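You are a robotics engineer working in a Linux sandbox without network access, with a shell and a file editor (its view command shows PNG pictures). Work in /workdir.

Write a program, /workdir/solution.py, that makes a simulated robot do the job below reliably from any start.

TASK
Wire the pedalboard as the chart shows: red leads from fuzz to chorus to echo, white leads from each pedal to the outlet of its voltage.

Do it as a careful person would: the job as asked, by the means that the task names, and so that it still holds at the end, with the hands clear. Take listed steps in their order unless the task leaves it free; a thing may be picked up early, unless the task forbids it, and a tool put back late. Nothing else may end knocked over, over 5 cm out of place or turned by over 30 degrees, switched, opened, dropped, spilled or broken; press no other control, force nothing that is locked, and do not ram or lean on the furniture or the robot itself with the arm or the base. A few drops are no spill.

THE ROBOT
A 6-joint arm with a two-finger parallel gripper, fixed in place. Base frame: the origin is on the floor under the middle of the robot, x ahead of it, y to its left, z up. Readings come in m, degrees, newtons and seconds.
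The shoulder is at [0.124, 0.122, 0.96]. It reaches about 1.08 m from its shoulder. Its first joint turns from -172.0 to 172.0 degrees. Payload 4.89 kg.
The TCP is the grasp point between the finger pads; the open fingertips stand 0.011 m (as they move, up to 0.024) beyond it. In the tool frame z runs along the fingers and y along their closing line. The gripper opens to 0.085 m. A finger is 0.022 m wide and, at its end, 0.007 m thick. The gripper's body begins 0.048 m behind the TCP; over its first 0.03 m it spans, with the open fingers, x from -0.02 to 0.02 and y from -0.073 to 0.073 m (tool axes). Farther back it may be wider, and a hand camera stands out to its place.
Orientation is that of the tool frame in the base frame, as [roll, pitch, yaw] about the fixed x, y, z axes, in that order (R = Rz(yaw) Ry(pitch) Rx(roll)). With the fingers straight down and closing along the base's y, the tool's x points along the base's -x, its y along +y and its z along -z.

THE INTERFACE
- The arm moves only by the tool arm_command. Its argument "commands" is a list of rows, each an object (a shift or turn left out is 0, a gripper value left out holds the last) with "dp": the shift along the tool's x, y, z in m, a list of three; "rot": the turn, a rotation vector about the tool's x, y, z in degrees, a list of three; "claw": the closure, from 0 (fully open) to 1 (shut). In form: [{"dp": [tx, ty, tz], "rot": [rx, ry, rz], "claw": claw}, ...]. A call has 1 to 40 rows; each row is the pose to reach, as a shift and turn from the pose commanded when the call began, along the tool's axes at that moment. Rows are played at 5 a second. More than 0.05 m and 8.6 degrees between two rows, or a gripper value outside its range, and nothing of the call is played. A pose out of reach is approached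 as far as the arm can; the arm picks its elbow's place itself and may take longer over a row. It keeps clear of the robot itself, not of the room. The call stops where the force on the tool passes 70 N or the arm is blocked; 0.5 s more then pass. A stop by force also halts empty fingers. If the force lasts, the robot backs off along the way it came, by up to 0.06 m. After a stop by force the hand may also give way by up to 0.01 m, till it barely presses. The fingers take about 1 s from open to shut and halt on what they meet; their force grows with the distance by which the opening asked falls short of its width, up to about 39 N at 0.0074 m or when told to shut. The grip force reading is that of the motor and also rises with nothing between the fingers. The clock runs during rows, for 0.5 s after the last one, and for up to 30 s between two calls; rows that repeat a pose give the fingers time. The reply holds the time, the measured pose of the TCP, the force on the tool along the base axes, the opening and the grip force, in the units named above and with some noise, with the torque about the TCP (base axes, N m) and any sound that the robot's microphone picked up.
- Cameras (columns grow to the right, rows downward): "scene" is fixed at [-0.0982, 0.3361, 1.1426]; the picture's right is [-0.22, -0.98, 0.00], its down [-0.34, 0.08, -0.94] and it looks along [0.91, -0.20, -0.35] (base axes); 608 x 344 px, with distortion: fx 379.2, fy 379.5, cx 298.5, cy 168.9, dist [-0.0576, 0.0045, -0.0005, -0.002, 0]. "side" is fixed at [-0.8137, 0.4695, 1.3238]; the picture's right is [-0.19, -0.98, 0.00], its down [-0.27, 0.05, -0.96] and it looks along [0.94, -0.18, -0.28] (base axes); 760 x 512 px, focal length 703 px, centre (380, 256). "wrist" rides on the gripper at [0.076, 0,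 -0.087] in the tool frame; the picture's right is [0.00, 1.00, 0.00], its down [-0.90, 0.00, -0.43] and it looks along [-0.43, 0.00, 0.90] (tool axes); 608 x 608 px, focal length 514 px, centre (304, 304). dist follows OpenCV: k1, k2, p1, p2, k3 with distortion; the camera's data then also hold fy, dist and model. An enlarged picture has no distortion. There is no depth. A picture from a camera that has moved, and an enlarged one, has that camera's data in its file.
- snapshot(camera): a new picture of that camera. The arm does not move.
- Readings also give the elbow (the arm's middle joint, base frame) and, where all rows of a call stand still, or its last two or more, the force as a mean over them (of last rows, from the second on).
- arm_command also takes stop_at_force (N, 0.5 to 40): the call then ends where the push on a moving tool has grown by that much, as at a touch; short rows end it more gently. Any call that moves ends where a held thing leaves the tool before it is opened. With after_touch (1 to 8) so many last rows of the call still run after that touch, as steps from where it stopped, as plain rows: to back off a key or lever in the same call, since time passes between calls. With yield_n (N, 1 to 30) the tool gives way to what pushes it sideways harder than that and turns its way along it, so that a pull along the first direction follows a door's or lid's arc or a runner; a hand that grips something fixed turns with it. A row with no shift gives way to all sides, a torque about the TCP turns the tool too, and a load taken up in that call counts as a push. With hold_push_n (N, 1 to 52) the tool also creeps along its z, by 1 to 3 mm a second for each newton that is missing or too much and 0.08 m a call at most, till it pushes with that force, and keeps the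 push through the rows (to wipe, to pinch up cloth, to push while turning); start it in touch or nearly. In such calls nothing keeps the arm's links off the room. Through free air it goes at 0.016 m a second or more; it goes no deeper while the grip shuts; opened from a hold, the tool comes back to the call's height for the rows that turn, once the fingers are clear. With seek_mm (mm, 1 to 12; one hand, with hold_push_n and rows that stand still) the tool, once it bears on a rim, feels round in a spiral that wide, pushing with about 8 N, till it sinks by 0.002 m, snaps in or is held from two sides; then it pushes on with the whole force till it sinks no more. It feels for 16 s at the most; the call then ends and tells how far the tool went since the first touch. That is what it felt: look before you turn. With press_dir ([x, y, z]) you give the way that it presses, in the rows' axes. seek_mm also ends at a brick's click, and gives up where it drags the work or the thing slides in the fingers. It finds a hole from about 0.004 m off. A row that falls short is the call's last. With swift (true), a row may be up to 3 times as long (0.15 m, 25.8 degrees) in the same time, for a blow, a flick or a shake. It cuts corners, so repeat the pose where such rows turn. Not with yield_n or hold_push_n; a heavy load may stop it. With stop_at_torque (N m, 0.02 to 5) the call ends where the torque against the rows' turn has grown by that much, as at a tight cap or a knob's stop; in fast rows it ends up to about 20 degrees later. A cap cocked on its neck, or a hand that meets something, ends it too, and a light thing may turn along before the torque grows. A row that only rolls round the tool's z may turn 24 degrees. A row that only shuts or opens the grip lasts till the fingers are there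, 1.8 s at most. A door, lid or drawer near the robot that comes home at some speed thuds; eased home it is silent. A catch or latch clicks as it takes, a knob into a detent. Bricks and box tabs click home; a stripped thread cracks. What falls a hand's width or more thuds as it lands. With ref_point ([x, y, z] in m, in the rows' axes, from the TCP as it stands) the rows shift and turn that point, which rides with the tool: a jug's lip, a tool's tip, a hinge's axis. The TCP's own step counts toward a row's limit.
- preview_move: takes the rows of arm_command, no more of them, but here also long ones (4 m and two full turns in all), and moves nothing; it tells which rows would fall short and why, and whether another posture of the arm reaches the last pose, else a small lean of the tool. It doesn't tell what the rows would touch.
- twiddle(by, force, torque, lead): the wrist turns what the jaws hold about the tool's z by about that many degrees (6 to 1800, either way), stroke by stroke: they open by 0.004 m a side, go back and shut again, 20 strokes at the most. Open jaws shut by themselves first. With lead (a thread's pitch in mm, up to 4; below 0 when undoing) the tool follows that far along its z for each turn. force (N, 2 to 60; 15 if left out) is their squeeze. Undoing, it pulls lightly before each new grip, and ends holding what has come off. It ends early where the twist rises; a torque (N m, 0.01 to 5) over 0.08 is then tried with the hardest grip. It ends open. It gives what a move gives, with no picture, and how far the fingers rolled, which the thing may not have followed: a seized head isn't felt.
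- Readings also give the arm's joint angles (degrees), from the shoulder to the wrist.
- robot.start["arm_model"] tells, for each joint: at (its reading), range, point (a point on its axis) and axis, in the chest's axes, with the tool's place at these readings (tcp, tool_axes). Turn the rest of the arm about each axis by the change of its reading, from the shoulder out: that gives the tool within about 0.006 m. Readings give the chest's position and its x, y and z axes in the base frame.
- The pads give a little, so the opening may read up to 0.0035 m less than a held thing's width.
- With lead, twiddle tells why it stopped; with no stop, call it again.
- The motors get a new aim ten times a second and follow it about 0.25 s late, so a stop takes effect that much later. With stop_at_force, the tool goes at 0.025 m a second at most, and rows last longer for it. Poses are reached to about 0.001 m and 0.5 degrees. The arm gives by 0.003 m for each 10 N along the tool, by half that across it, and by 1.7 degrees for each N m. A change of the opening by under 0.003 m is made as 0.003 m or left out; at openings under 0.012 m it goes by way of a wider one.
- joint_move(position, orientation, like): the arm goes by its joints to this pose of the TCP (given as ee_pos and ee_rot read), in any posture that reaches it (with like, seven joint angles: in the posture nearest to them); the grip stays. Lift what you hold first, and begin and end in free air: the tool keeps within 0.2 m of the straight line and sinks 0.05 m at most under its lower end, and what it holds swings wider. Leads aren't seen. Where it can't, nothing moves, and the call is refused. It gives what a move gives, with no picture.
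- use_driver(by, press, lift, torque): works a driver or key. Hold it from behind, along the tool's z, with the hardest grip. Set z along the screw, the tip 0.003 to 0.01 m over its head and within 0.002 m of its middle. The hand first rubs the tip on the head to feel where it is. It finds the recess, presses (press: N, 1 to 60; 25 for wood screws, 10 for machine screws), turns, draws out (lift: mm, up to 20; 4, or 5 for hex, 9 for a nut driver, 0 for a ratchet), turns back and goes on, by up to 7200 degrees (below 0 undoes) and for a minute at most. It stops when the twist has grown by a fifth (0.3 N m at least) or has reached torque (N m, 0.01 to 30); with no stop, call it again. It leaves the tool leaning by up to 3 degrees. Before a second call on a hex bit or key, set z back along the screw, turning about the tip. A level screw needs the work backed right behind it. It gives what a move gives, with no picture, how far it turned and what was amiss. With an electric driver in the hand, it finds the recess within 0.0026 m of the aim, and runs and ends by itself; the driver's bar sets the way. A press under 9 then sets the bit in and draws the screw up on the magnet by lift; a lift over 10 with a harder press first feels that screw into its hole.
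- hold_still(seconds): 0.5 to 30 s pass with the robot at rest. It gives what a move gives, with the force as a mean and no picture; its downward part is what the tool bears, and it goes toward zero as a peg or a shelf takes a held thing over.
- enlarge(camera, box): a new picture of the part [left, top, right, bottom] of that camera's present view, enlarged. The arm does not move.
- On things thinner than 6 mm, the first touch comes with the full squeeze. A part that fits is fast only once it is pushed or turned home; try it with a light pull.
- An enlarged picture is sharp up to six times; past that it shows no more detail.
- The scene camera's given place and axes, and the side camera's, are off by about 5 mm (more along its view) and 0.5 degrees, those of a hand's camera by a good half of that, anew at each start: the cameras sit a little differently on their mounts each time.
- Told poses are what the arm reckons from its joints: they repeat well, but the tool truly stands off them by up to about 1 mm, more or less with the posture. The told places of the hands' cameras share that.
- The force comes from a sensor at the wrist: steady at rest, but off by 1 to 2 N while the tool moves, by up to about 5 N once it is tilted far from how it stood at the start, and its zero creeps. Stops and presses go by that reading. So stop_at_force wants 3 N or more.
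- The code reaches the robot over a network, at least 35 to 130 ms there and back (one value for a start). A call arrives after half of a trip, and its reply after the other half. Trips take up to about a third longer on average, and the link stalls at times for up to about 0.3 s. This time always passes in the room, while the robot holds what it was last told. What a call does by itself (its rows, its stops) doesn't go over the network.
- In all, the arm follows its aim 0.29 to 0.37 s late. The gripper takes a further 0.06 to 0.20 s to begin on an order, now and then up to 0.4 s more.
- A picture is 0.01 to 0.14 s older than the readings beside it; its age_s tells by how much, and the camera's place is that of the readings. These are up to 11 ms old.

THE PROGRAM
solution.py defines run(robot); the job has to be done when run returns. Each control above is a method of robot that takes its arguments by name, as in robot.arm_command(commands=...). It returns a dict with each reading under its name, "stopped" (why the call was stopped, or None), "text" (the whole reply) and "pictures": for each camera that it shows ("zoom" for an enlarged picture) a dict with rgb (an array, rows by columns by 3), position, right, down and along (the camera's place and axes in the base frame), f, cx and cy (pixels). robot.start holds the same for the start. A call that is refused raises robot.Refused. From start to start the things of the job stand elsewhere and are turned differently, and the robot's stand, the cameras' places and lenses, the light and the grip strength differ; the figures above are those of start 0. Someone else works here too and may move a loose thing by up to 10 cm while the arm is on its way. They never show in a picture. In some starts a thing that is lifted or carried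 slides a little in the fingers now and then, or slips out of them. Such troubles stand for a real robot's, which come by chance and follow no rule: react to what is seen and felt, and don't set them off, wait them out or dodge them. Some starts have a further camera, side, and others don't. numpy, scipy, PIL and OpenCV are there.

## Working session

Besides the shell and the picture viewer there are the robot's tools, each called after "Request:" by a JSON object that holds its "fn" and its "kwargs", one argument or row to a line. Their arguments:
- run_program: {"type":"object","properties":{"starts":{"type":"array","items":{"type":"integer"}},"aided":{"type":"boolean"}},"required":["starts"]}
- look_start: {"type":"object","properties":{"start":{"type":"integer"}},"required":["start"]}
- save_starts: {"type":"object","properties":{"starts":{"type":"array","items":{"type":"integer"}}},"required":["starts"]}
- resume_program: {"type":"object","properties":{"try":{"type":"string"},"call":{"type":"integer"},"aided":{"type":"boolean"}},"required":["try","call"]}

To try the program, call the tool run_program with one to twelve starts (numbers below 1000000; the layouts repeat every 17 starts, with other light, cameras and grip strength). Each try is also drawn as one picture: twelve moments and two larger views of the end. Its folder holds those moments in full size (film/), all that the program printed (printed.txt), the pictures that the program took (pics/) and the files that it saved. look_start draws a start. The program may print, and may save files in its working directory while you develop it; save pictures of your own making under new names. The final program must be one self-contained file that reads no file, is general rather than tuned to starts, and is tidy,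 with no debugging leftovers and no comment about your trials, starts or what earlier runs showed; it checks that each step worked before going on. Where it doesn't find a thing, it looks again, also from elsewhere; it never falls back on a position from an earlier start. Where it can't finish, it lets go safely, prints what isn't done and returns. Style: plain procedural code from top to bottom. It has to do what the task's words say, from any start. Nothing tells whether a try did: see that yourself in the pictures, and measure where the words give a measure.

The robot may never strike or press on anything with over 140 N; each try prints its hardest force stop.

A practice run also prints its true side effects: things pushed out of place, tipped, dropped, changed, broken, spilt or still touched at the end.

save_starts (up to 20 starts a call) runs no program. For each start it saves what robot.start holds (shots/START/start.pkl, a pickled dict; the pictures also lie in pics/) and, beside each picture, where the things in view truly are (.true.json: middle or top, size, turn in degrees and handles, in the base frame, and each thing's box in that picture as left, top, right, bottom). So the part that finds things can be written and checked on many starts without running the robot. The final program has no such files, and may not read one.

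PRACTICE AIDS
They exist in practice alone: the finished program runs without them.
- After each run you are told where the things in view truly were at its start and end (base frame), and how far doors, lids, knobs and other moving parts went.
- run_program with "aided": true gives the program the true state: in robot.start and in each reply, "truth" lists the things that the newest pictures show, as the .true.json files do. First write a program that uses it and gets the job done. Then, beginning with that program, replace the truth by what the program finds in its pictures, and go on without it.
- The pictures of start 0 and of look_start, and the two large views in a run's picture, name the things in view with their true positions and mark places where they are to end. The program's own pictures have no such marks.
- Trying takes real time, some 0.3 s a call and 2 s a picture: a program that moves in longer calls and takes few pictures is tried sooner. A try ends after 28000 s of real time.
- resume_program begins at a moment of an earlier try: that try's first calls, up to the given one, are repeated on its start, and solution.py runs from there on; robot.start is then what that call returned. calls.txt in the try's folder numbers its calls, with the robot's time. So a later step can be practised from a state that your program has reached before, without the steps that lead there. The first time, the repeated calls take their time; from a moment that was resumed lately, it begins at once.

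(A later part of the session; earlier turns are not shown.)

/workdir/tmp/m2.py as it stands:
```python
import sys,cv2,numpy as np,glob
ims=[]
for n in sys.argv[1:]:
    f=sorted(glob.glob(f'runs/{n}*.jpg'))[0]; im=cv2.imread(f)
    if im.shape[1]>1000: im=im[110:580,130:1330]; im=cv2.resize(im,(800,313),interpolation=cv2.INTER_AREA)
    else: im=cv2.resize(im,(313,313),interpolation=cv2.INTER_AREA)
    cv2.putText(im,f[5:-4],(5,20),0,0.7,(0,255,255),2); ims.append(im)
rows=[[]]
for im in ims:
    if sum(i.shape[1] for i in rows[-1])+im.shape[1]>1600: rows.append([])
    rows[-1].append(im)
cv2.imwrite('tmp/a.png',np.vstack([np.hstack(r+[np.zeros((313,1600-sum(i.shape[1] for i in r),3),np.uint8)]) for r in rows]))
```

```bash
cd /workdir && sed -n 900,1333p solution.py
```

```text
        for play, along in itertools.product((0.011, 0.006), np.arange(lead.half - 0.016, 0.003 - lead.half, -0.003)):
            spot, opening = end.place + along * axis, 2 * lead.radius + play
            rise = max(spot[2] - bench - FINGER_HALF * abs(np.sin(np.radians(pitch - end.tilt))) - 0.006, 0.0008)
            pose = grip_pose(job, spot - rise * UP, (end.yaw, pitch - end.tilt, 0))
            if (top is None or covered(top, spot, end.yaw, lead.radius, opening) < BARE) and hand_fits(job, *pose, opening):
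                return Record(pose=pose, opening=opening, width=2 * lead.radius, spot=spot, bare=True, rise=rise)
    return None


def spare_grip(job, top, end):
    """Any grip that will move this end: on the plug, if need be with the fingertips over cables beside it,
    or on the cable of a lead that is wholly loose."""
    lead, path, ahead = LEADS[end.colour], end.path, heading(end.yaw)
    spots = [(cost + 300 * abs(along), end.place + along * ahead, ahead, lead.radius, cover)
             for along in (0, 0.006, -0.006) for cost, cover in ((0, BARE), (8, 60), (16, 150), (60, np.inf)) if end.found]
    spots += [(25 + index, path[index], path[index - 3] - path[index + 3], lead.cable, BARE)
              for index in range(4, len(path) // 2) if end.whole and not end.anchor]
    leans = itertools.product((0, 12, 24), (0, 10, -10, 18, -18, 25, -25), (0.014, 0.007))
    choices = sorted(itertools.product(spots, leans), key=lambda pair: pair[0][0] + np.abs(pair[1]) @ [0.4, 0.6, -900])
    for (_, spot, ahead, radius, cover), (pitch, roll, play) in choices:
        opening = max(2 * radius + play, 0.013)
        rise = 0.0036 if cover > BARE and radius > lead.cable else 0.0008
        bearing = np.degrees(np.arctan2(spot[1], spot[0]))
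        yaw = bearing + wrap(2 * (np.degrees(np.arctan2(ahead[1], ahead[0])) - bearing)) / 2
        if (opening / 2 + FINGER_THICKNESS) * np.sin(np.radians(abs(roll))) + rise > radius + 0.0014:
            continue
        if spot[2] > job.board.origin[2] + 0.008 or spoilt(job, spot):
            continue
        pose = grip_pose(job, spot, (yaw, pitch, roll), opening)
        if covered(top, spot, yaw, radius, opening) < cover and hand_fits(job, *pose, opening):
            return Record(pose=pose, opening=opening, width=2 * radius, spot=spot, bare=cover == BARE, rise=rise)
    return None


def take(job, grip):
    """Feel for the bench with the open fingers and close them. Returns how much higher it was than expected."""
    place, angles = grip.pose
    travel(job, (place + 0.075 * UP, angles), opening=grip.opening)
    job.rest = np.array(job.reply["force"])
    job.spoilt.append(grip.spot)
    if move(job, (place + 0.008 * UP, angles), settle=1, stop_at_force=6):
        raise Trouble("the fingers met something over the bench")
    touched = move(job, (place - 0.005 * UP, angles), step=0.002, stop_at_force=4)
    felt = job.place[2] - place[2]
    if not touched or (grip.bare and felt > 0.0024):
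        raise Trouble("the fingers did not come down on the bare bench")
    move(job, (place + max(felt, grip.rise + min(felt, 0.0024 * grip.bare)) * UP, angles))
    note(job, job.robot.arm_command(commands=[{"claw": 1.0}] * 3))
    job.held = grip.width
    check_hold(job)
    return felt


def check_hold(job):
    if not job.held - 0.0025 < job.reply["grip_width"] < job.held + 0.0012 or job.reply["grip_width"] < 0.001:
        raise Trouble("the fingers do not hold what they should")


def release(job):
    """Open the fingers a little and draw them up."""
    note(job, job.robot.arm_command(commands=[{"claw": 1 - (job.reply["grip_width"] + 0.011) / 0.085}] * 2))
    job.held = None
    move(job, (job.place + 0.05 * UP, job.angles), stop_at_force=8)


def lay_down(job):
    """Lower what the fingers hold till they meet the bench, and let go of it."""
    floor = job.board.origin[2] + tip_depth(job.angles, job.held)
    if job.place[2] > floor + 0.002 and job.reply["grip_width"] > 0.001:
        move(job, (np.r_[job.place[:2], floor + 0.001], job.angles), step=0.005, stop_at_force=5)
    release(job)


# ---------------------------------------------------------------- moving a lead

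def draw(job, ways, force=6):
    """Take what is held through the poses. Where the lead holds back, go back the same way."""
    for passed, way in enumerate(ways):
        if move(job, way, step=0.02, stop_at_force=force) or np.linalg.norm(job.reply["force"] - job.rest) > force:
            check_hold(job)
            if passed:
                move(job, *ways[passed - 1::-1], step=0.02, stop_at_force=force)
            raise Trouble("the lead is held back")
    check_hold(job)


def lift_off(job, top, end, level):
    """The first pose of a move: up, and back from under a cable that may lie over the plug's pin."""
    lead, ahead, start = LEADS[end.colour], heading(end.yaw), job.place
    pin, tail = room_round(top, end, end.place + np.array([np.linspace(0, lead.half + lead.pin, 9),
                                                           np.linspace(0, -lead.back - 0.03, 9)])[..., None] * ahead)
    for way in (0.04, 0.02, 0) if pin.min() < min(tail.min(), 0.008) else (0,):
        lifted = np.r_[(start - way * ahead)[:2], level]
        if all(hand_fits(job, start + part * (lifted - start), job.angles, job.held + 0.008) for part in (0.3, 0.6, 1)):
            break
    return lifted, job.angles


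def arch(job, end, first, last, margin):
    """Poses from first to last that rise over the other cables, off the board and within the lead's own length."""
    board, poses = job.board, []
    span = np.linalg.norm(last[0] - first[0])
    rise = np.clip(0.8 * span, CARRY_HEIGHT, ARCH_HEIGHT) - CARRY_HEIGHT
    for share in np.arange(0, 1, 1 / 6):
        place, angles = (a + share * (b - a) for a, b in zip(first, last))
        bow, y = np.sqrt(np.sin(np.pi * share)), to_board(board, place)[1]
        low = place - max(y + margin, bow * (y + 0.16) * min(span / 0.2, 1), 0) * heading(board.yaw)
        high = low + bow * rise * UP
        if end.anchor and share:
            tether = high - cable_root(end.anchor)
            high -= tether * [1, 1, 0] * max(1 - 0.8 * LEADS[end.colour].length / np.linalg.norm(tether), 0)
        poses.append((high if reachable(job, high, angles) else low, angles))
    return poses + [last]


def carry(job, top, end, place, angles, margin):
    """Bring what was just gripped over place."""
    level = job.board.origin[2] + CARRY_HEIGHT + tip_depth(angles)
    first = lift_off(job, top, end, level)
    draw(job, [first] + arch(job, end, first, (np.r_[place[:2], level], angles), margin))


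def within_reach(job, place, angles):
    """The pose, slid along the board toward the robot as far as the arm needs."""
    toward = np.sign(place @ heading(job.board.yaw + 90)) * heading(job.board.yaw - 90)
    ways = [place + way * toward for way in np.arange(0, 0.4, 0.02)]
    return next((way for way in ways if reachable(job, way, angles)), place), angles


def landing(job, top, end):
    """A free spot, in the board's frame, for the other plug of a lead that goes into its first jack: out to the left,
    or to the right from the leftmost box. Each time that the lead is laid out again, it is sought elsewhere."""
    lead, again = LEADS[end.colour], job.relays
    span = (0.8 + 0.12 * (again % 2)) * lead.length * (1 if end.jack[0] == "fuzz" else -1)
    x = max(jack_place(end.jack)[0] + span, -STRIP_HALF)
    asides = np.arange(-0.04, 0.041, 0.01) / (1 + 2 * again)
    ys = -0.11 + 0.035 * np.sin(2 * again) + asides
    lines = plane(from_board(job.board, [x, 0, lead.radius]), *board_axes(job.board).T[:2], np.linspace(0.1, -0.25, 9) * span, ys)
    room = np.minimum(room_round(top, end, lines), 0.03).mean(1)
    return np.array([x, ys[np.argmax(room - 0.25 * np.abs(asides))], 0])


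def hoist(job, top, end, place, angles):
    """Lift the whole lead by the plug just gripped, so that it comes out from under all others, and lay it out
    on top of them while bringing that plug over place. The way down is a quarter ellipse, which keeps the cable taut."""
    lead, board = LEADS[end.colour], job.board
    level = CARRY_HEIGHT + tip_depth(angles)
    rise = (lead.length + 2 * lead.back + lead.half + lead.pin - level) * UP
    first = lift_off(job, top, end, board.origin[2] + level)
    start, spot, goal = to_board(board, first[0]), landing(job, top, end) + level * UP, to_board(board, place)
    over = np.r_[start[0], spot[1:]] + rise
    raised, trailing = np.array([job.angles[0], 10, 0]), np.array([board.yaw - 90 * np.sign(goal[0] - spot[0]), 10, 0])
    ways = [(start + share * (over - start), job.angles + share * (raised - job.angles)) for share in np.arange(1, 7) / 6]
    ways += [(over + share * (spot + rise - over), raised + share * (trailing - raised)) for share in np.arange(1, 4) / 3]
    for high, far, _ in map(heading, range(15, 91, 15)):
        ways.append((spot + [far, (1 - high) ** 2, 0] * (goal - spot) + high * rise, angles + high ** 0.5 * (trailing - angles)))
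    draw(job, [first] + [within_reach(job, from_board(board, way), turn) for way, turn in ways])


def open_spots(job, top, end, towed):
    """Places and turns for this plug on a free part of the bench, best first. A plug that is towed only goes back."""
    lead, board = LEADS[end.colour], job.board
    xs, ys, turns = np.mgrid[-0.3:0.31:0.015, -0.175:-0.07:0.0125, -75:76:15].reshape(3, -1)
    places = from_board(board, np.c_[xs, ys, np.full(len(xs), lead.radius)])
    aheads = np.array([heading(end.yaw + turn) for turn in turns])
    axis = places[:, None] + np.linspace(-lead.back, lead.half + lead.pin, 7)[:, None] * aheads[:, None]
    clear = (room_round(top, end, axis) + [0.008, 0.004, 0, 0, 0, 0.004, 0.008]).min(1)
    costs = (np.linalg.norm(places - end.place, axis=1) + 0.0006 * np.abs(turns) - 10 * np.minimum(clear, 0.025)
             + 0.003 * np.maximum(np.abs(end.yaw + turns - board.yaw) - 100, 0)
             + 3 * np.maximum(np.hypot(places[:, 0], places[:, 1]) - 0.88, 0))
    forward = (places - end.place) @ heading(end.yaw)
    costs += (5 * np.maximum(forward + 0.04, 0) + 0.003 * np.abs(turns)) if towed else -0.5 * np.minimum(forward, 0)
    for place, reach in [(place, 0.03) for place in job.spoilt] + [(end.place, min(0.02 + 0.015 * job.stalls, 0.08))]:
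        costs += 0.3 * (np.linalg.norm((places - place)[:, :2], axis=1) < reach)
    if end.anchor:
        costs += 10 * np.maximum(np.linalg.norm(axis[:, 0] - cable_root(end.anchor), axis=1) - 0.85 * lead.length, 0)
    return [(places[index], turns[index]) for index in np.argsort(costs)[:600]]


def open_pose(job, top, end, grip):
    """Where the hand, with this grip on this end, should lay it down: if may be, where it can then be plugged in."""
    lead, (start, angles) = LEADS[end.colour], grip.pose
    for choosy, (place, turn) in itertools.product((True, False), open_spots(job, top, end, grip.width < lead.radius)):
        shift = Rotation.from_euler("z", turn, degrees=True).apply(start - end.place)
        target = np.r_[(place + shift)[:2], start[2]], angles * [1, 1, 0] + [turn, 0, 0]
        x, y, _ = to_board(job.board, target[0])
        laid = Record(colour=end.colour, place=place, yaw=end.yaw + turn, tilt=0.0, jack=end.jack, found=True)
        if abs(x) < STRIP_HALF and -0.2 < y < -0.06 and hand_fits(job, *target, 0.024):
            if not choosy or plug_grip(job, None, laid):
                return target
    return None


def shift_lead(job, top, end):
    """Take the lead as best may be and lay this end in the open. Returns whether there was a way."""
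    grip = spare_grip(job, top, end)
    target = grip and open_pose(job, top, end, grip)
    if not target:
        job.spoilt.append(grip.spot if grip else end.place)
        return False
    take(job, grip)
    carry(job, top, end, *target, 0.06)
    lay_down(job)
    return True


def free_pinned(job, top):
    """Pull out a lead that runs under a corner of the board, by its plug beside the board. Returns whether one did."""
    for end in loose_ends(job, top, job.wires[0]) + loose_ends(job, top, job.wires[-1]):
        x, y, _ = to_board(job.board, end.path).T
        if end.whole and y[0] > y[-1] and np.any((y > 0) & (np.abs(x) < FRAME_HALF)):
            grip = spare_grip(job, top, end)
            if grip:
                take(job, grip)
                start, angles, job.misses = job.place + 0.004 * UP, job.angles, 2
                draw(job, [(start - way * heading(job.board.yaw), angles) for way in np.linspace(0, y[0] + 0.08, 5)], 22)
                lay_down(job)
                return True
    return False


# ---------------------------------------------------------------- plugging in

def advance(job, way, **options):
    return move(job, (job.place + way * heading(job.board.yaw), job.angles), **options)


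def push_home(job, lead, home):
    """Push the held plug along its jack till it snaps in and bears, then ease off."""
    inward = heading(job.board.yaw)
    push = (job.rest - job.reply["force"]) @ inward
    way = (home - job.place) @ inward + 0.0035 - push / STIFFNESS
    for _ in range(8):
        stopped = advance(job, way, step=0.001, settle=2, stop_at_force=max(20 - push, 8))
        push, way = (job.rest - job.reply["force"]) @ inward, 0.001
        if stopped or push > (lead.firm if job.snap else 21):
            break
    advance(job, -0.8 * push / STIFFNESS)


def enter(job, lead, home, angles):
    """Bring the plug's tip into its jack, feeling round if it meets the rim. Returns whether it is in."""
    inward = heading(job.board.yaw)
    move(job, (home - lead.catch * inward, angles), step=0.002, settle=1, stop_at_force=9)
    if (home - job.place) @ inward > lead.pin - 0.002:
        note(job, job.robot.arm_command(commands=[{}] * 10, hold_push_n=10, seek_mm=4,
                                        press_dir=(job.axes.T @ inward).tolist()))
    check_hold(job)
    return job.snap or (home - job.place) @ inward < lead.pin - 0.002


def plug_in(job, top, end, middle, pitch):
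    """Bring the held plug, whose middle is given, level before its jack and push it home with the hand so pitched."""
    lead, board, inward = LEADS[end.colour], job.board, heading(job.board.yaw)
    offset = job.axes.T @ (middle - job.place) * [1, 0, 1]
    for attempt, (rise, tilt) in enumerate(((0.0, 0), (0.001, -7), (0.003, 4))):
        angles = np.array([board.yaw, pitch + tilt, 0])
        home = seated_plug(board, end.colour, end.jack).place - tool_axes(angles) @ offset + rise * UP
        before = home - (lead.pin + 0.012) * inward
        if attempt == 0 and end.anchor:
            carry(job, top, end, before - 0.006 * inward, angles, lead.pin + lead.half + 0.02)
        elif attempt == 0:
            hoist(job, top, end, before - 0.006 * inward, angles)
        if move(job, (before, angles), step=0.01, settle=2, stop_at_force=8):
            break
        job.rest, job.snap = np.array(job.reply["force"]), False
        if enter(job, lead, home, angles):
            push_home(job, lead, home)
        if job.snap or (home - job.place) @ inward < 0.45 * lead.pin:
            job.seated[end.jack] = end.colour
            job.allowed[end.jack] = HOME_GAP if job.snap else -np.inf
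            return release(job)
        advance(job, (before - job.place) @ inward, step=0.005, stop_at_force=25)
    job.misses += 1
    move(job, (job.place - 0.05 * inward + 0.02 * UP, job.angles), step=0.02, stop_at_force=8)
    raise Trouble("the plug did not go into its jack")


def take_seated(job, lead, jack, gap):
    """Close the fingers on the plug that stands so far out of this jack. Returns whether they hold its body."""
    board, inward = job.board, heading(job.board.yaw)
    spot = from_board(board, jack_place(jack) - [0, max(gap, 0) + 0.018, JACK_HEIGHT - lead.radius])
    poses = [grip_pose(job, spot, (board.yaw, pitch, 0)) for pitch in (3, 11, 19, 27)]
    poses = [(place + (JACK_HEIGHT - lead.radius) * UP, angles) for place, angles in poses]
    place, angles = next((pose for pose in poses if reachable(job, pose[0] + 0.03 * inward, pose[1])), poses[-1])
    travel(job, (place + 0.04 * UP, angles), opening=2 * lead.radius + 0.011)
    if move(job, (place, angles), step=0.004, settle=2, stop_at_force=5):
        raise Trouble("the fingers met something beside the plug")
    job.rest, job.snap = np.array(job.reply["force"]), False
    note(job, job.robot.arm_command(commands=[{"claw": 1.0}] * 3))
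    return job.reply["grip_width"] > lead.radius


def draw_out(job, lead, way):
    """Pull the gripped plug straight out of its jack and so far beyond."""
    if advance(job, -0.02, step=0.002, stop_at_force=22) or advance(job, 0.02 - lead.pin - way, step=0.005, stop_at_force=8):
        release(job)
        raise Trouble("the plug does not come out of its jack")
    job.held = 2 * lead.radius


def press_again(job, jack, gap):
    """Grip a plug that isn't surely home and push it in. If it doesn't snap in, it is home only if it did so before."""
    colour, snapped, inward = job.seated[jack], job.allowed[jack] > 0, heading(job.board.yaw)
    lead = LEADS[colour]
    job.allowed[jack] += 0.002
    if not snapped:
        del job.seated[jack]
    if take_seated(job, lead, jack, gap):
        home = job.place + gap * inward
        push_home(job, lead, home)
        if not snapped and not job.snap:
            draw_out(job, lead, 0.04)
            raise Trouble("the plug does not snap in")
        job.seated[jack] = colour
        job.allowed[jack] = HOME_GAP + max((home - job.place) @ inward + 0.002, 0) * (not job.snap)
    elif job.reply["grip_width"] < lead.cable:
        job.seated.pop(jack, None)
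    release(job)


def lay_out_again(job, top, end):
    """Draw the seated plug of a lead whose other end can't be taken, lay the lead out anew and put the plug back."""
    lead, plug = LEADS[end.colour], end.anchor
    if not take_seated(job, lead, plug.jack, 0.0):
        release(job)
        raise Trouble("the seated plug was not gripped")
    offset = plug.place - job.place
    draw_out(job, lead, 0.02)
    del job.seated[plug.jack]
    job.relays += 1
    first = Record(colour=end.colour, place=job.place + offset, yaw=plug.yaw, jack=plug.jack, anchor=None, path=end.path[::-1])
    plug_in(job, top, first, first.place, job.angles[1])


# ---------------------------------------------------------------- the job

def check_seats(job, top, closely):
    """See that the plugs set so far are in and home, and mend one that isn't. Returns whether all were."""
    for jack, colour in sorted(job.seated.items(), key=lambda item: jack_place(item[0])[0]):
        if closely or seat_gap(top, job.board, colour, jack) > job.allowed[jack] + 0.0015:
            gap = close_gap(job, colour, jack)
            if gap == np.inf:
                del job.seated[jack]
                raise Trouble(f"the plug has left jack {jack}")
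            if gap > job.allowed[jack]:
                press_again(job, jack, gap)
                return False
    return True


def effort(job, top, end):
    """How little this plug suits as the next one: far out, turned away, hemmed in or doubtful."""
    board, lead = job.board, LEADS[end.colour]
    near = np.vstack([end.place + np.linspace(0, lead.half + lead.pin, 6)[:, None] * heading(end.yaw), end.path[:15]])
    crowding = 0.015 - min(room_round(top, end, near[None]).min(), 0.015)
    return (-3 * to_board(board, end.path)[:, 1].mean() + 2 * max(np.hypot(*end.place[:2]) - 0.85, 0) + 15 * crowding
            + 0.001 * abs(end.yaw - board.yaw) + 0.4 * (plug_grip(job, top, end) is None)
            + 0.5 * spoilt(job, end.place) + 0.5 * (not end.whole) + 2.0 * (not end.found))


def next_plug(job, top, wire):
    """Set one more plug of this wire into its jack, or else move it to where that can be done."""
    ends = loose_ends(job, top, wire)
    if not ends:
        raise Trouble(f"no loose {wire.colour} lead is to be seen")
    end = min(ends, key=lambda end: effort(job, top, end))
    if end.found:
        job.ghosts.append(end.place)
        view, plug = look_at_plug(job, end)
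        if plug is None:
            raise Trouble("the plug is not where it seemed to be")
        job.ghosts.pop()
        end.place, end.yaw = plug.place, end.yaw + wrap(plug.yaw - end.yaw)
        doubtful = end.anchor and end.margin < 12 and job.stalls < 4
        if not doubtful and plug_grip(job, view, end):
            measure_tilt(job, end, view)
            grip = plug_grip(job, view, end)
            if grip:
                return plug_in(job, top, end, end.place + take(job, grip) * UP, grip.pose[1][1] + end.tilt)
    if end.anchor and job.stalls % 4 == 3 or not shift_lead(job, top, end):
        if not end.anchor:
            raise Trouble("the lead can't be moved from where it lies")
        lay_out_again(job, top, end)


def wire_board(job):
    """Go on plug by plug, from a fresh look each time, till every lead is seen to be home."""
    for turn in range(80):
        count = len(job.seated)
        try:
            if job.misses > 1:
                job.misses = 0
                find_board(job, closely=True)
            top = survey(job)
            if turn == 0:
                job.wall = wall_place(top, job.board)
            wire = next((wire for wire in job.wires if not set(wire.jacks) <= set(job.seated)), None)
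            if not job.seated and turn < 4 and free_pinned(job, top):
                continue
            if check_seats(job, top, closely=wire is None):
                if wire is None:
                    return True
                next_plug(job, top, wire)
        except Trouble as trouble:
            print(trouble)
            if job.held:
                lay_down(job)
        job.stalls += 1
        if len(job.seated) > count:
            job.stalls = job.misses = job.relays = 0
        if job.stalls % 6 == 0:
            job.spoilt, job.ghosts = [], []
        if job.stalls > 20:
            break
    return False


def run(robot):
    job = new_job(robot)
    try:
        job.wires = plan_wiring(find_board(job, closely=True))
        done = wire_board(job)
        travel(job, overhead_pose(job, job.board, 0.16), opening=0.085)
    except (Trouble, robot.Refused) as trouble:
        print(trouble)
        done = False
        if job.held:
            lay_down(job)
    if done:
        print("The pedalboard is wired.")
    else:
        left = [wire.jacks for wire in job.wires if not set(wire.jacks) <= set(job.seated)]
        print("Not done:", left or "the wiring as a whole has not been confirmed")
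```

```bash
cd /workdir && awk 'length>120 {print FILENAME": "FNR": "length}' src/p*.py; python3 -m pyflakes solution.py 2>&1 | head; grep -n "print(" solution.py; ls runs | tail -15; cat runs/025_start77/printed.txt | head -80
```

```text
src/p3_board.py: 163: 122
src/p4_leads.py: 42: 126
src/p4_leads.py: 47: 129
src/p4_leads.py: 98: 122
src/p4_leads.py: 210: 123
src/p4_leads.py: 219: 124
src/p5_look.py: 24: 123
src/p5_look.py: 134: 121
src/p6_hand.py: 8: 121
src/p6_hand.py: 9: 126
src/p6_hand.py: 26: 123
src/p6_hand.py: 67: 124
src/p6_hand.py: 77: 123
src/p6_hand.py: 200: 130
src/p6_hand.py: 207: 121
src/p6_hand.py: 215: 122
src/p6_hand.py: 216: 122
src/p6_hand.py: 218: 129
src/p6_hand.py: 278: 121
src/p6_hand.py: 358: 125
src/p6_hand.py: 394: 127
python3.13: No module named pyflakes
421:                    print(trouble)
718:        print("the pedalboard has been moved")
1305:            print(trouble)
1325:        print(trouble)
1330:        print("The pedalboard is wired.")
1333:        print("Not done:", left or "the wiring as a whole has not been confirmed")
024_start60
024_start61
024_start63
025_start70
025_start71
025_start72
025_start73
025_start74
025_start75
025_start76
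025_start77
025_start78
025_start79
025_start80
025_start81
12 REPLUG ('supply', -1) False
12 916.4 -107 -39 60 w 0.0112 ['heard: pop']
13 REPLUG ('supply', -1) False
13 1021.8 -107 -39 60 w 0.0112 ['heard: pop']
15 gaps [-0.6, -2.3, -0.6, -0.5, -0.8, -3.6, -0.6, -1.6, -1.5, -0.8]
15 The pedalboard is wired.
rounds 15
```

View /workdir/start0/pics/000_scene.png

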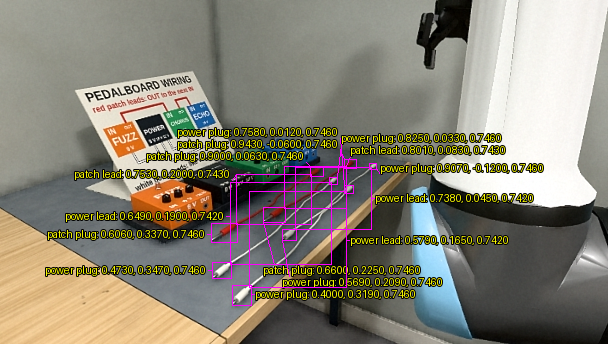

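```bash
cd /workdir && for s in 70 71 72 78 80 81; do echo "== $s"; cat runs/025_start$s/printed.txt | cut -c1-160; done; python3 tmp/m2.py 025_start77/12s 025_start77/13s 025_start77/14s 025_start71/09s
```

```text
== 70
3 the fingers met something over the bench
4 REPLUG ('chorus', -1) True
4 213.5 35 -40 59 w 0.0123 ['heard: pop']
16 gaps [-3.5, -3.5, -3.6, -0.2, -1.3, -3.7, -0.3, -3.9, -3.7, -0.4]
16 The pedalboard is wired.
rounds 16
== 71
9 REPLUG ('echo', 0) False
9 628.0 213 -39 60 w 0.0112 ['heard: pop']
11 board [ 0.  -0.7] -0.66
16 gaps [0.7, -0.5, 0.1, -0.0, -1.1, -1.8, -1.1, -2.1, -3.1, -2.0]
16 The pedalboard is wired.
rounds 16
== 72
2 the fingers do not hold what they should
3 REPLUG ('chorus', -1) True
3 180.1 35 -39 59 w 0.0124 ['heard: pop']
6 the fingers met something over the bench
7 REPLUG ('echo', -1) True
7 470.9 177 -39 59 w 0.0124 ['heard: pop']
8 the fingers did not come down on the bare bench
9 REPLUG ('echo', -1) True
9 597.4 177 -40 59 w 0.0124 ['heard: pop']
10 the fingers met something over the bench
20 gaps [-0.5, -3.4, -0.5, -1.0, -0.1, -3.2, -1.5, -3.5, -1.5, -0.5]
20 The pedalboard is wired.
rounds 20
== 78
1 freed
3 the fingers met something over the bench
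4 REPLUG ('chorus', -1) True
4 253.9 35 -39 59 w 0.0128 ['heard: pop']
16 gaps [-0.1, -3.1, -0.3, -0.1, -0.0, -1.2, -0.2, -1.4, -2.0, -0.8]
16 The pedalboard is wired.
rounds 16
== 80
5 383.3 -69 -74 150 w 0.0232 ['heard: thud']
14 gaps [-0.5, -3.3, -0.9, -0.8, -1.5, -4.0, -0.9, -1.9, -4.4, -2.0]
14 The pedalboard is wired.
rounds 14
== 81
9 the fingers did not come down on the bare bench
10 REPLUG ('chorus', 0) True
10 734.0 71 -39 60 w 0.0115 ['heard: pop']
14 gaps [-0.5, -1.3, -0.3, -0.4, -2.2, -3.4, -3.7, -1.5, -3.8, -0.9]
14 The pedalboard is wired.
rounds 14
```

View /workdir/tmp/a.png

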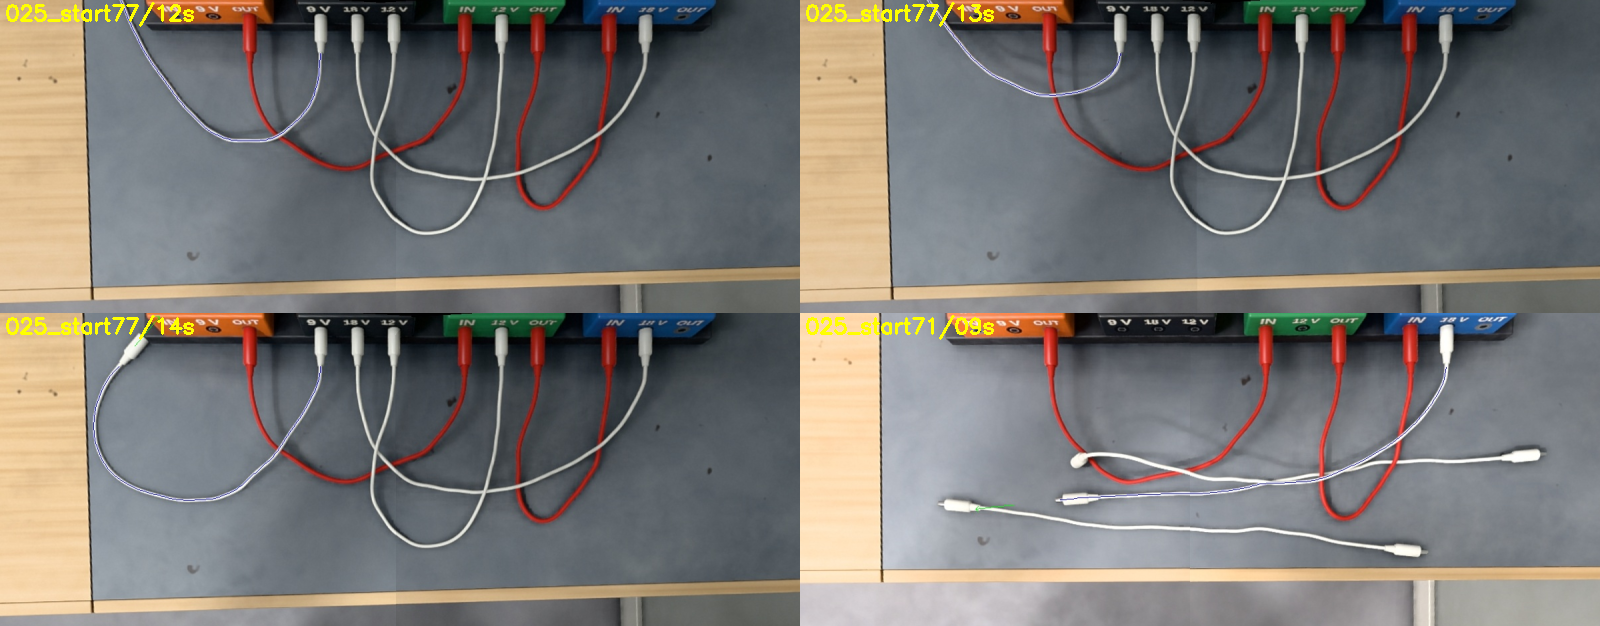

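```bash
cd /workdir && grep -n "thud" -B12 -A4 runs/025_start80/moves.txt | cut -c1-200 | head -50; cat tmp/dev.py | head -120
```

```text
191-   lift 0
192-366.3 [ -87.1 -123.6   81.4] [29.7  0.2 -0.2] F[-0.9  0.1 -0.6] w0.0124 [] 
193-367.2 [ -87.1 -123.5   82.2] [29.7  0.2 -0.2] F[-0.6  0.7 -0.7] w0.0124 [] 
194-368.4 [ -75.7 -121.3   82.2] [19.2  0.1 -0.2] F[-1.  -0.1 -0.4] w0.0124 [] 
195-369.5 [ -76.5 -118.4   81.7] [ 9.5  0.1 -0.2] F[-0.8  0.1 -0.2] w0.0124 [] 
196-370.6 [ -77.8 -114.7   82.9] [-0.4  0.3  0.3] F[-1.1  0.5 -0.7] w0.0124 [] 
197-371.7 [ -74.2 -108.2   81.5] [-10.9   0.1  -0.3] F[-0.7  0.  -0.4] w0.0124 [] 
198-372.9 [-72.7 -96.6  82.3] [-20.3  -0.4  -0.3] F[-0.5  0.1 -0.6] w0.0124 [] 
199-374.5 [-68.5 -73.2  81.9] [-30.7   0.1   0.1] F[-1.1 -0.2 -0.9] w0.0124 [] 
200-378.0 [-68.7 -73.5  25.8] [-30.7   0.1   0.1] F[-0.4  0.9  0.1] w0.0124 [] stopped in row 12: the force on the tool changed by as much as was ask
201-379.5 [-68.7 -73.5  25.8] [-30.7   0.1   0.1] F[-1.   0.7 -0.6] w0.0232 [] 
202-382.2 [-68.9 -73.9  75.5] [-30.7   0.1   0.1] F[-0.7 -0.2 -1.2] w0.0232 [] 
203:383.3 [-68.9 -74.1 150. ] [-30.7   0.1   0.1] F[-1.   0.6 -0.1] w0.0232 ['heard: thud'] 
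204:     383.3 -69 -74 150 w 0.0232 ['heard: thud'] 
205-387.2 [ -53.  -179.3  496.4] [48.6 -9.8  7.5] F[-0.7 -0.7  0.1] w0.0852 [] 
206-389.1 [ -27.3 -178.8  497. ] [49.  -9.9 -7.4] F[-0.2 -0.2 -0.4] w0.0852 [] 
207-  board [0.2 0.2] -0.15
208---- round 6 t=389.1


# ---- development logging
import pickle as _pk, time as _time
np.set_printoptions(suppress=True)
_log = []
def _p(*a): open('moves.txt', 'a').write(' '.join(map(str, a)) + '\n')
_print = print
def print(*a):
    _p(*a)
    line = ' '.join(map(str, a))
    if not any(k in line for k in ('PRESS', '    at', ' PLUG ', ' SHIFT ', '   land', '   w ', 'in row ')) or 'thud' in line: _print(line if line[0].isdigit() else f'{_n[0]} {line.strip()}')
    if 'pedalboard is wired' in line: _print('rounds', _n[0])
def _tb(job, p): return np.round(to_board(job.board, p) * 1000).astype(int).tolist()
def _wrap(name, before=None, after=None):
    real = globals()[name]
    def spy(*a, **k):
        if before: before(*a, **k)
        r = real(*a, **k)
        if after: after(r, *a, **k)
        return r
    globals()[name] = spy
_n = [0]
def _save(name, top, ends=(), job=None):
    im = top.rgb.copy()
    for e in ends:
        cv2.polylines(im, [np.int32(project(top, e.path))], False, (0, 0, 255), 1)
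        cv2.arrowedLine(im, tuple(np.int32(project(top, e.place))), tuple(np.int32(project(top, e.place + 0.04 * heading(e.yaw)))), (0, 255, 0), 1)
    cv2.imwrite(f'{_n[0]:02d}{name}.jpg', im[:, :, ::-1])
def _bm(r, board, views, centre, size, cell):
    r.args = ((board.origin, board.yaw), [dict(v.picture) for v in views], centre, size, cell)
_wrap('bench_map', after=_bm)
def _sv(r, job):
    _n[0] += 1
    _p(f'--- round {_n[0]} t={job.reply["time_s"]}')
    _save('s', r)
    _pk.dump(dict(args=r.args, mount=job.mount, seated=dict(job.seated), wires=[(w.colour, w.jacks) for w in job.wires], model=job.model, spoilt=list(job.spoilt), allowed=dict(job.allowed), wall=job.wall, tops=job.tops, stalls=job.stalls, ghosts=list(job.ghosts), board=(job.board.origin, job.board.yaw), truth=job.reply.get('truth')), open(f'{_n[0]:02d}s.pkl', 'wb'))
_wrap('survey', after=_sv)
def _cl(r, job, place, yaw, lean=0):
    _n.append(0); _save(f'c{len(_n)}', r); _pk.dump(dict(args=r.args, mount=job.mount), open(f'{_n[0]:02d}c{len(_n)}.pkl', 'wb'))
_wrap('close_look', after=_cl)
def _le(r, job, top, wire):
    _save('s', top, r)
    _p('  ends', wire.jacks, [(_tb(job, e.place)[:2], round(e.yaw - job.board.yaw), e.found, round(min(e.margin, 999))) for e in r])
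_wrap('loose_ends', after=_le)
_gaps = []
def _sg(r, top, board, colour, jack): _gaps.append(None if r > 1 else round(r * 1000, 1))
_wrap('seat_gap', after=_sg)
def _cs(r, job, top, closely): (print if closely else _p)('  gaps', [g if g is None else float(g) for g in _gaps]); _gaps.clear()
_wrap('check_seats', after=_cs)
def _fb(r, job, views):
    if r is None: return
    d, t = (to_board(job.board, r.origin)[:2] * 1000).round(1), round(r.yaw - job.board.yaw, 2)
    (print if np.linalg.norm(d) > 2.5 or abs(t) > 0.6 else _p)('  board', d, t)
_wrap('adjust', after=lambda r, job, s: _p('  adjust', len(s), round(r, 2), (job.mount * 1000).round(1), job.board.origin.round(4)))
_wrap('follow_board', after=_fb)
_wrap('push_home', after=lambda r, job, lead, home: (_p if job.snap and _f[0] < 19 else print)('    at', round(1000 * (job.place - home) @ heading(job.board.yaw), 1), (to_board(job.board, job.place) - to_board(job.board, home))[[0, 2]].round(4) * 1000, 'SNAP' if job.snap else 'NO SNAP', 'Fmax', _f[0]))
_f = [0]
_wrap('enter', before=lambda *a: _f.__setitem__(0, 0))
_wrap('plug_in', before=lambda job, top, end, *a: print(_n[0], 'PLUG', *_tb(job, end.place)[:2], round(end.yaw - job.board.yaw), '>', *end.jack, 'm', round(min(getattr(end, 'margin', 0), 999)), *(['tilt', round(getattr(end, 'tilt', 0), 1), 'z', _tb(job, end.place)[2]] if getattr(end, 'tilt', 0) or _tb(job, end.place)[2] > 7 else [])))
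_wrap('shift_lead', before=lambda job, top, end: print(_n[0], 'SHIFT', end.colour, *_tb(job, end.place)[:2], round(end.yaw - job.board.yaw)))
_wrap('open_pose', after=lambda r, job, top, end, g: r and print('   w', round(g.width * 1000), 'bare' if g.bare else '', *_tb(job, g.pose[0])[:2], g.pose[1].round(), '>', *_tb(job, r[0])[:2], round(r[1][0])))
_wrap('take', after=lambda r, job, grip: _p('   bench', round(1000 * r, 1), 'width', job.reply['grip_width'], job.reply['grip_force']))
_wrap('press_again', before=lambda job, jack, gap: print(_n[0], 'PRESS', jack, gap))
def _nt(r, job, reply):
    heard = [l for l in reply.get('text', '').split('\n') if l.startswith('heard') or 'since the first' in l]
    st = reply.get('stopped')
    _log.append(f"{reply['time_s']} {(to_board(job.board, job.place) * 1000).round(1) if job.board else ''} {job.angles.round(1)} F{(np.array(reply['force']) @ board_axes(job.board)).round(1) if job.board else ''} w{reply['grip_width']} {heard} {(st or '')[:70]}")
    open('moves.txt', 'a').write(_log[-1] + '\n')
    _f[0] = max(_f[0], round(float(np.linalg.norm(reply['force']))))
    if [h for h in heard if h != 'heard: snap'] or (st and job.held and to_board(job.board, job.place)[2] > 0.036) or (st and 'force' not in st): print('    ', reply['time_s'], *_tb(job, job.place), 'w', reply['grip_width'], [h[-28:] for h in heard], (st or '')[8:50])
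_wrap('note', after=_nt)
def _ca(r, job, *a):
    _n.append(0); r = job.robot.snapshot(camera='wrist'); cv2.imwrite(f'{_n[0]:02d}h{len(_n)}.jpg', np.array(r['pictures']['wrist']['rgb'])[:, :, ::-1])
    t = r.get('truth'); t = (t['things'] if isinstance(t, dict) else t) or []
    x = min([x for x in t if 'plug' in x['name']], key=lambda x: np.linalg.norm(x['centre'] - job.place), default=None)
    if x: _p('  INHAND', a[1].colour, 'second' if a[1].anchor else 'first', (to_board(job.board, x['centre']) * 1000).round(1), (to_board(job.board, job.place) * 1000).round(1), x['tilt'], x.get('foot_top_z'), job.angles.round(1), job.reply['grip_force'])
_wrap('carry', after=_ca)
_wrap('hoist', after=_ca)
_wrap('landing', after=lambda r, *a: print('   land', (r[:2] * 1000).round()))
_wrap('lift_off', after=lambda r, job, top, end, level: _p('   lift', round(1000 * (r[0] - job.place) @ heading(end.yaw))))
_wrap('free_pinned', after=lambda r, *a: r and print('freed'))
_wrap('lay_out_again', before=lambda job, top, end: print(_n[0], 'REPLUG', end.anchor.jack, end.found))
```

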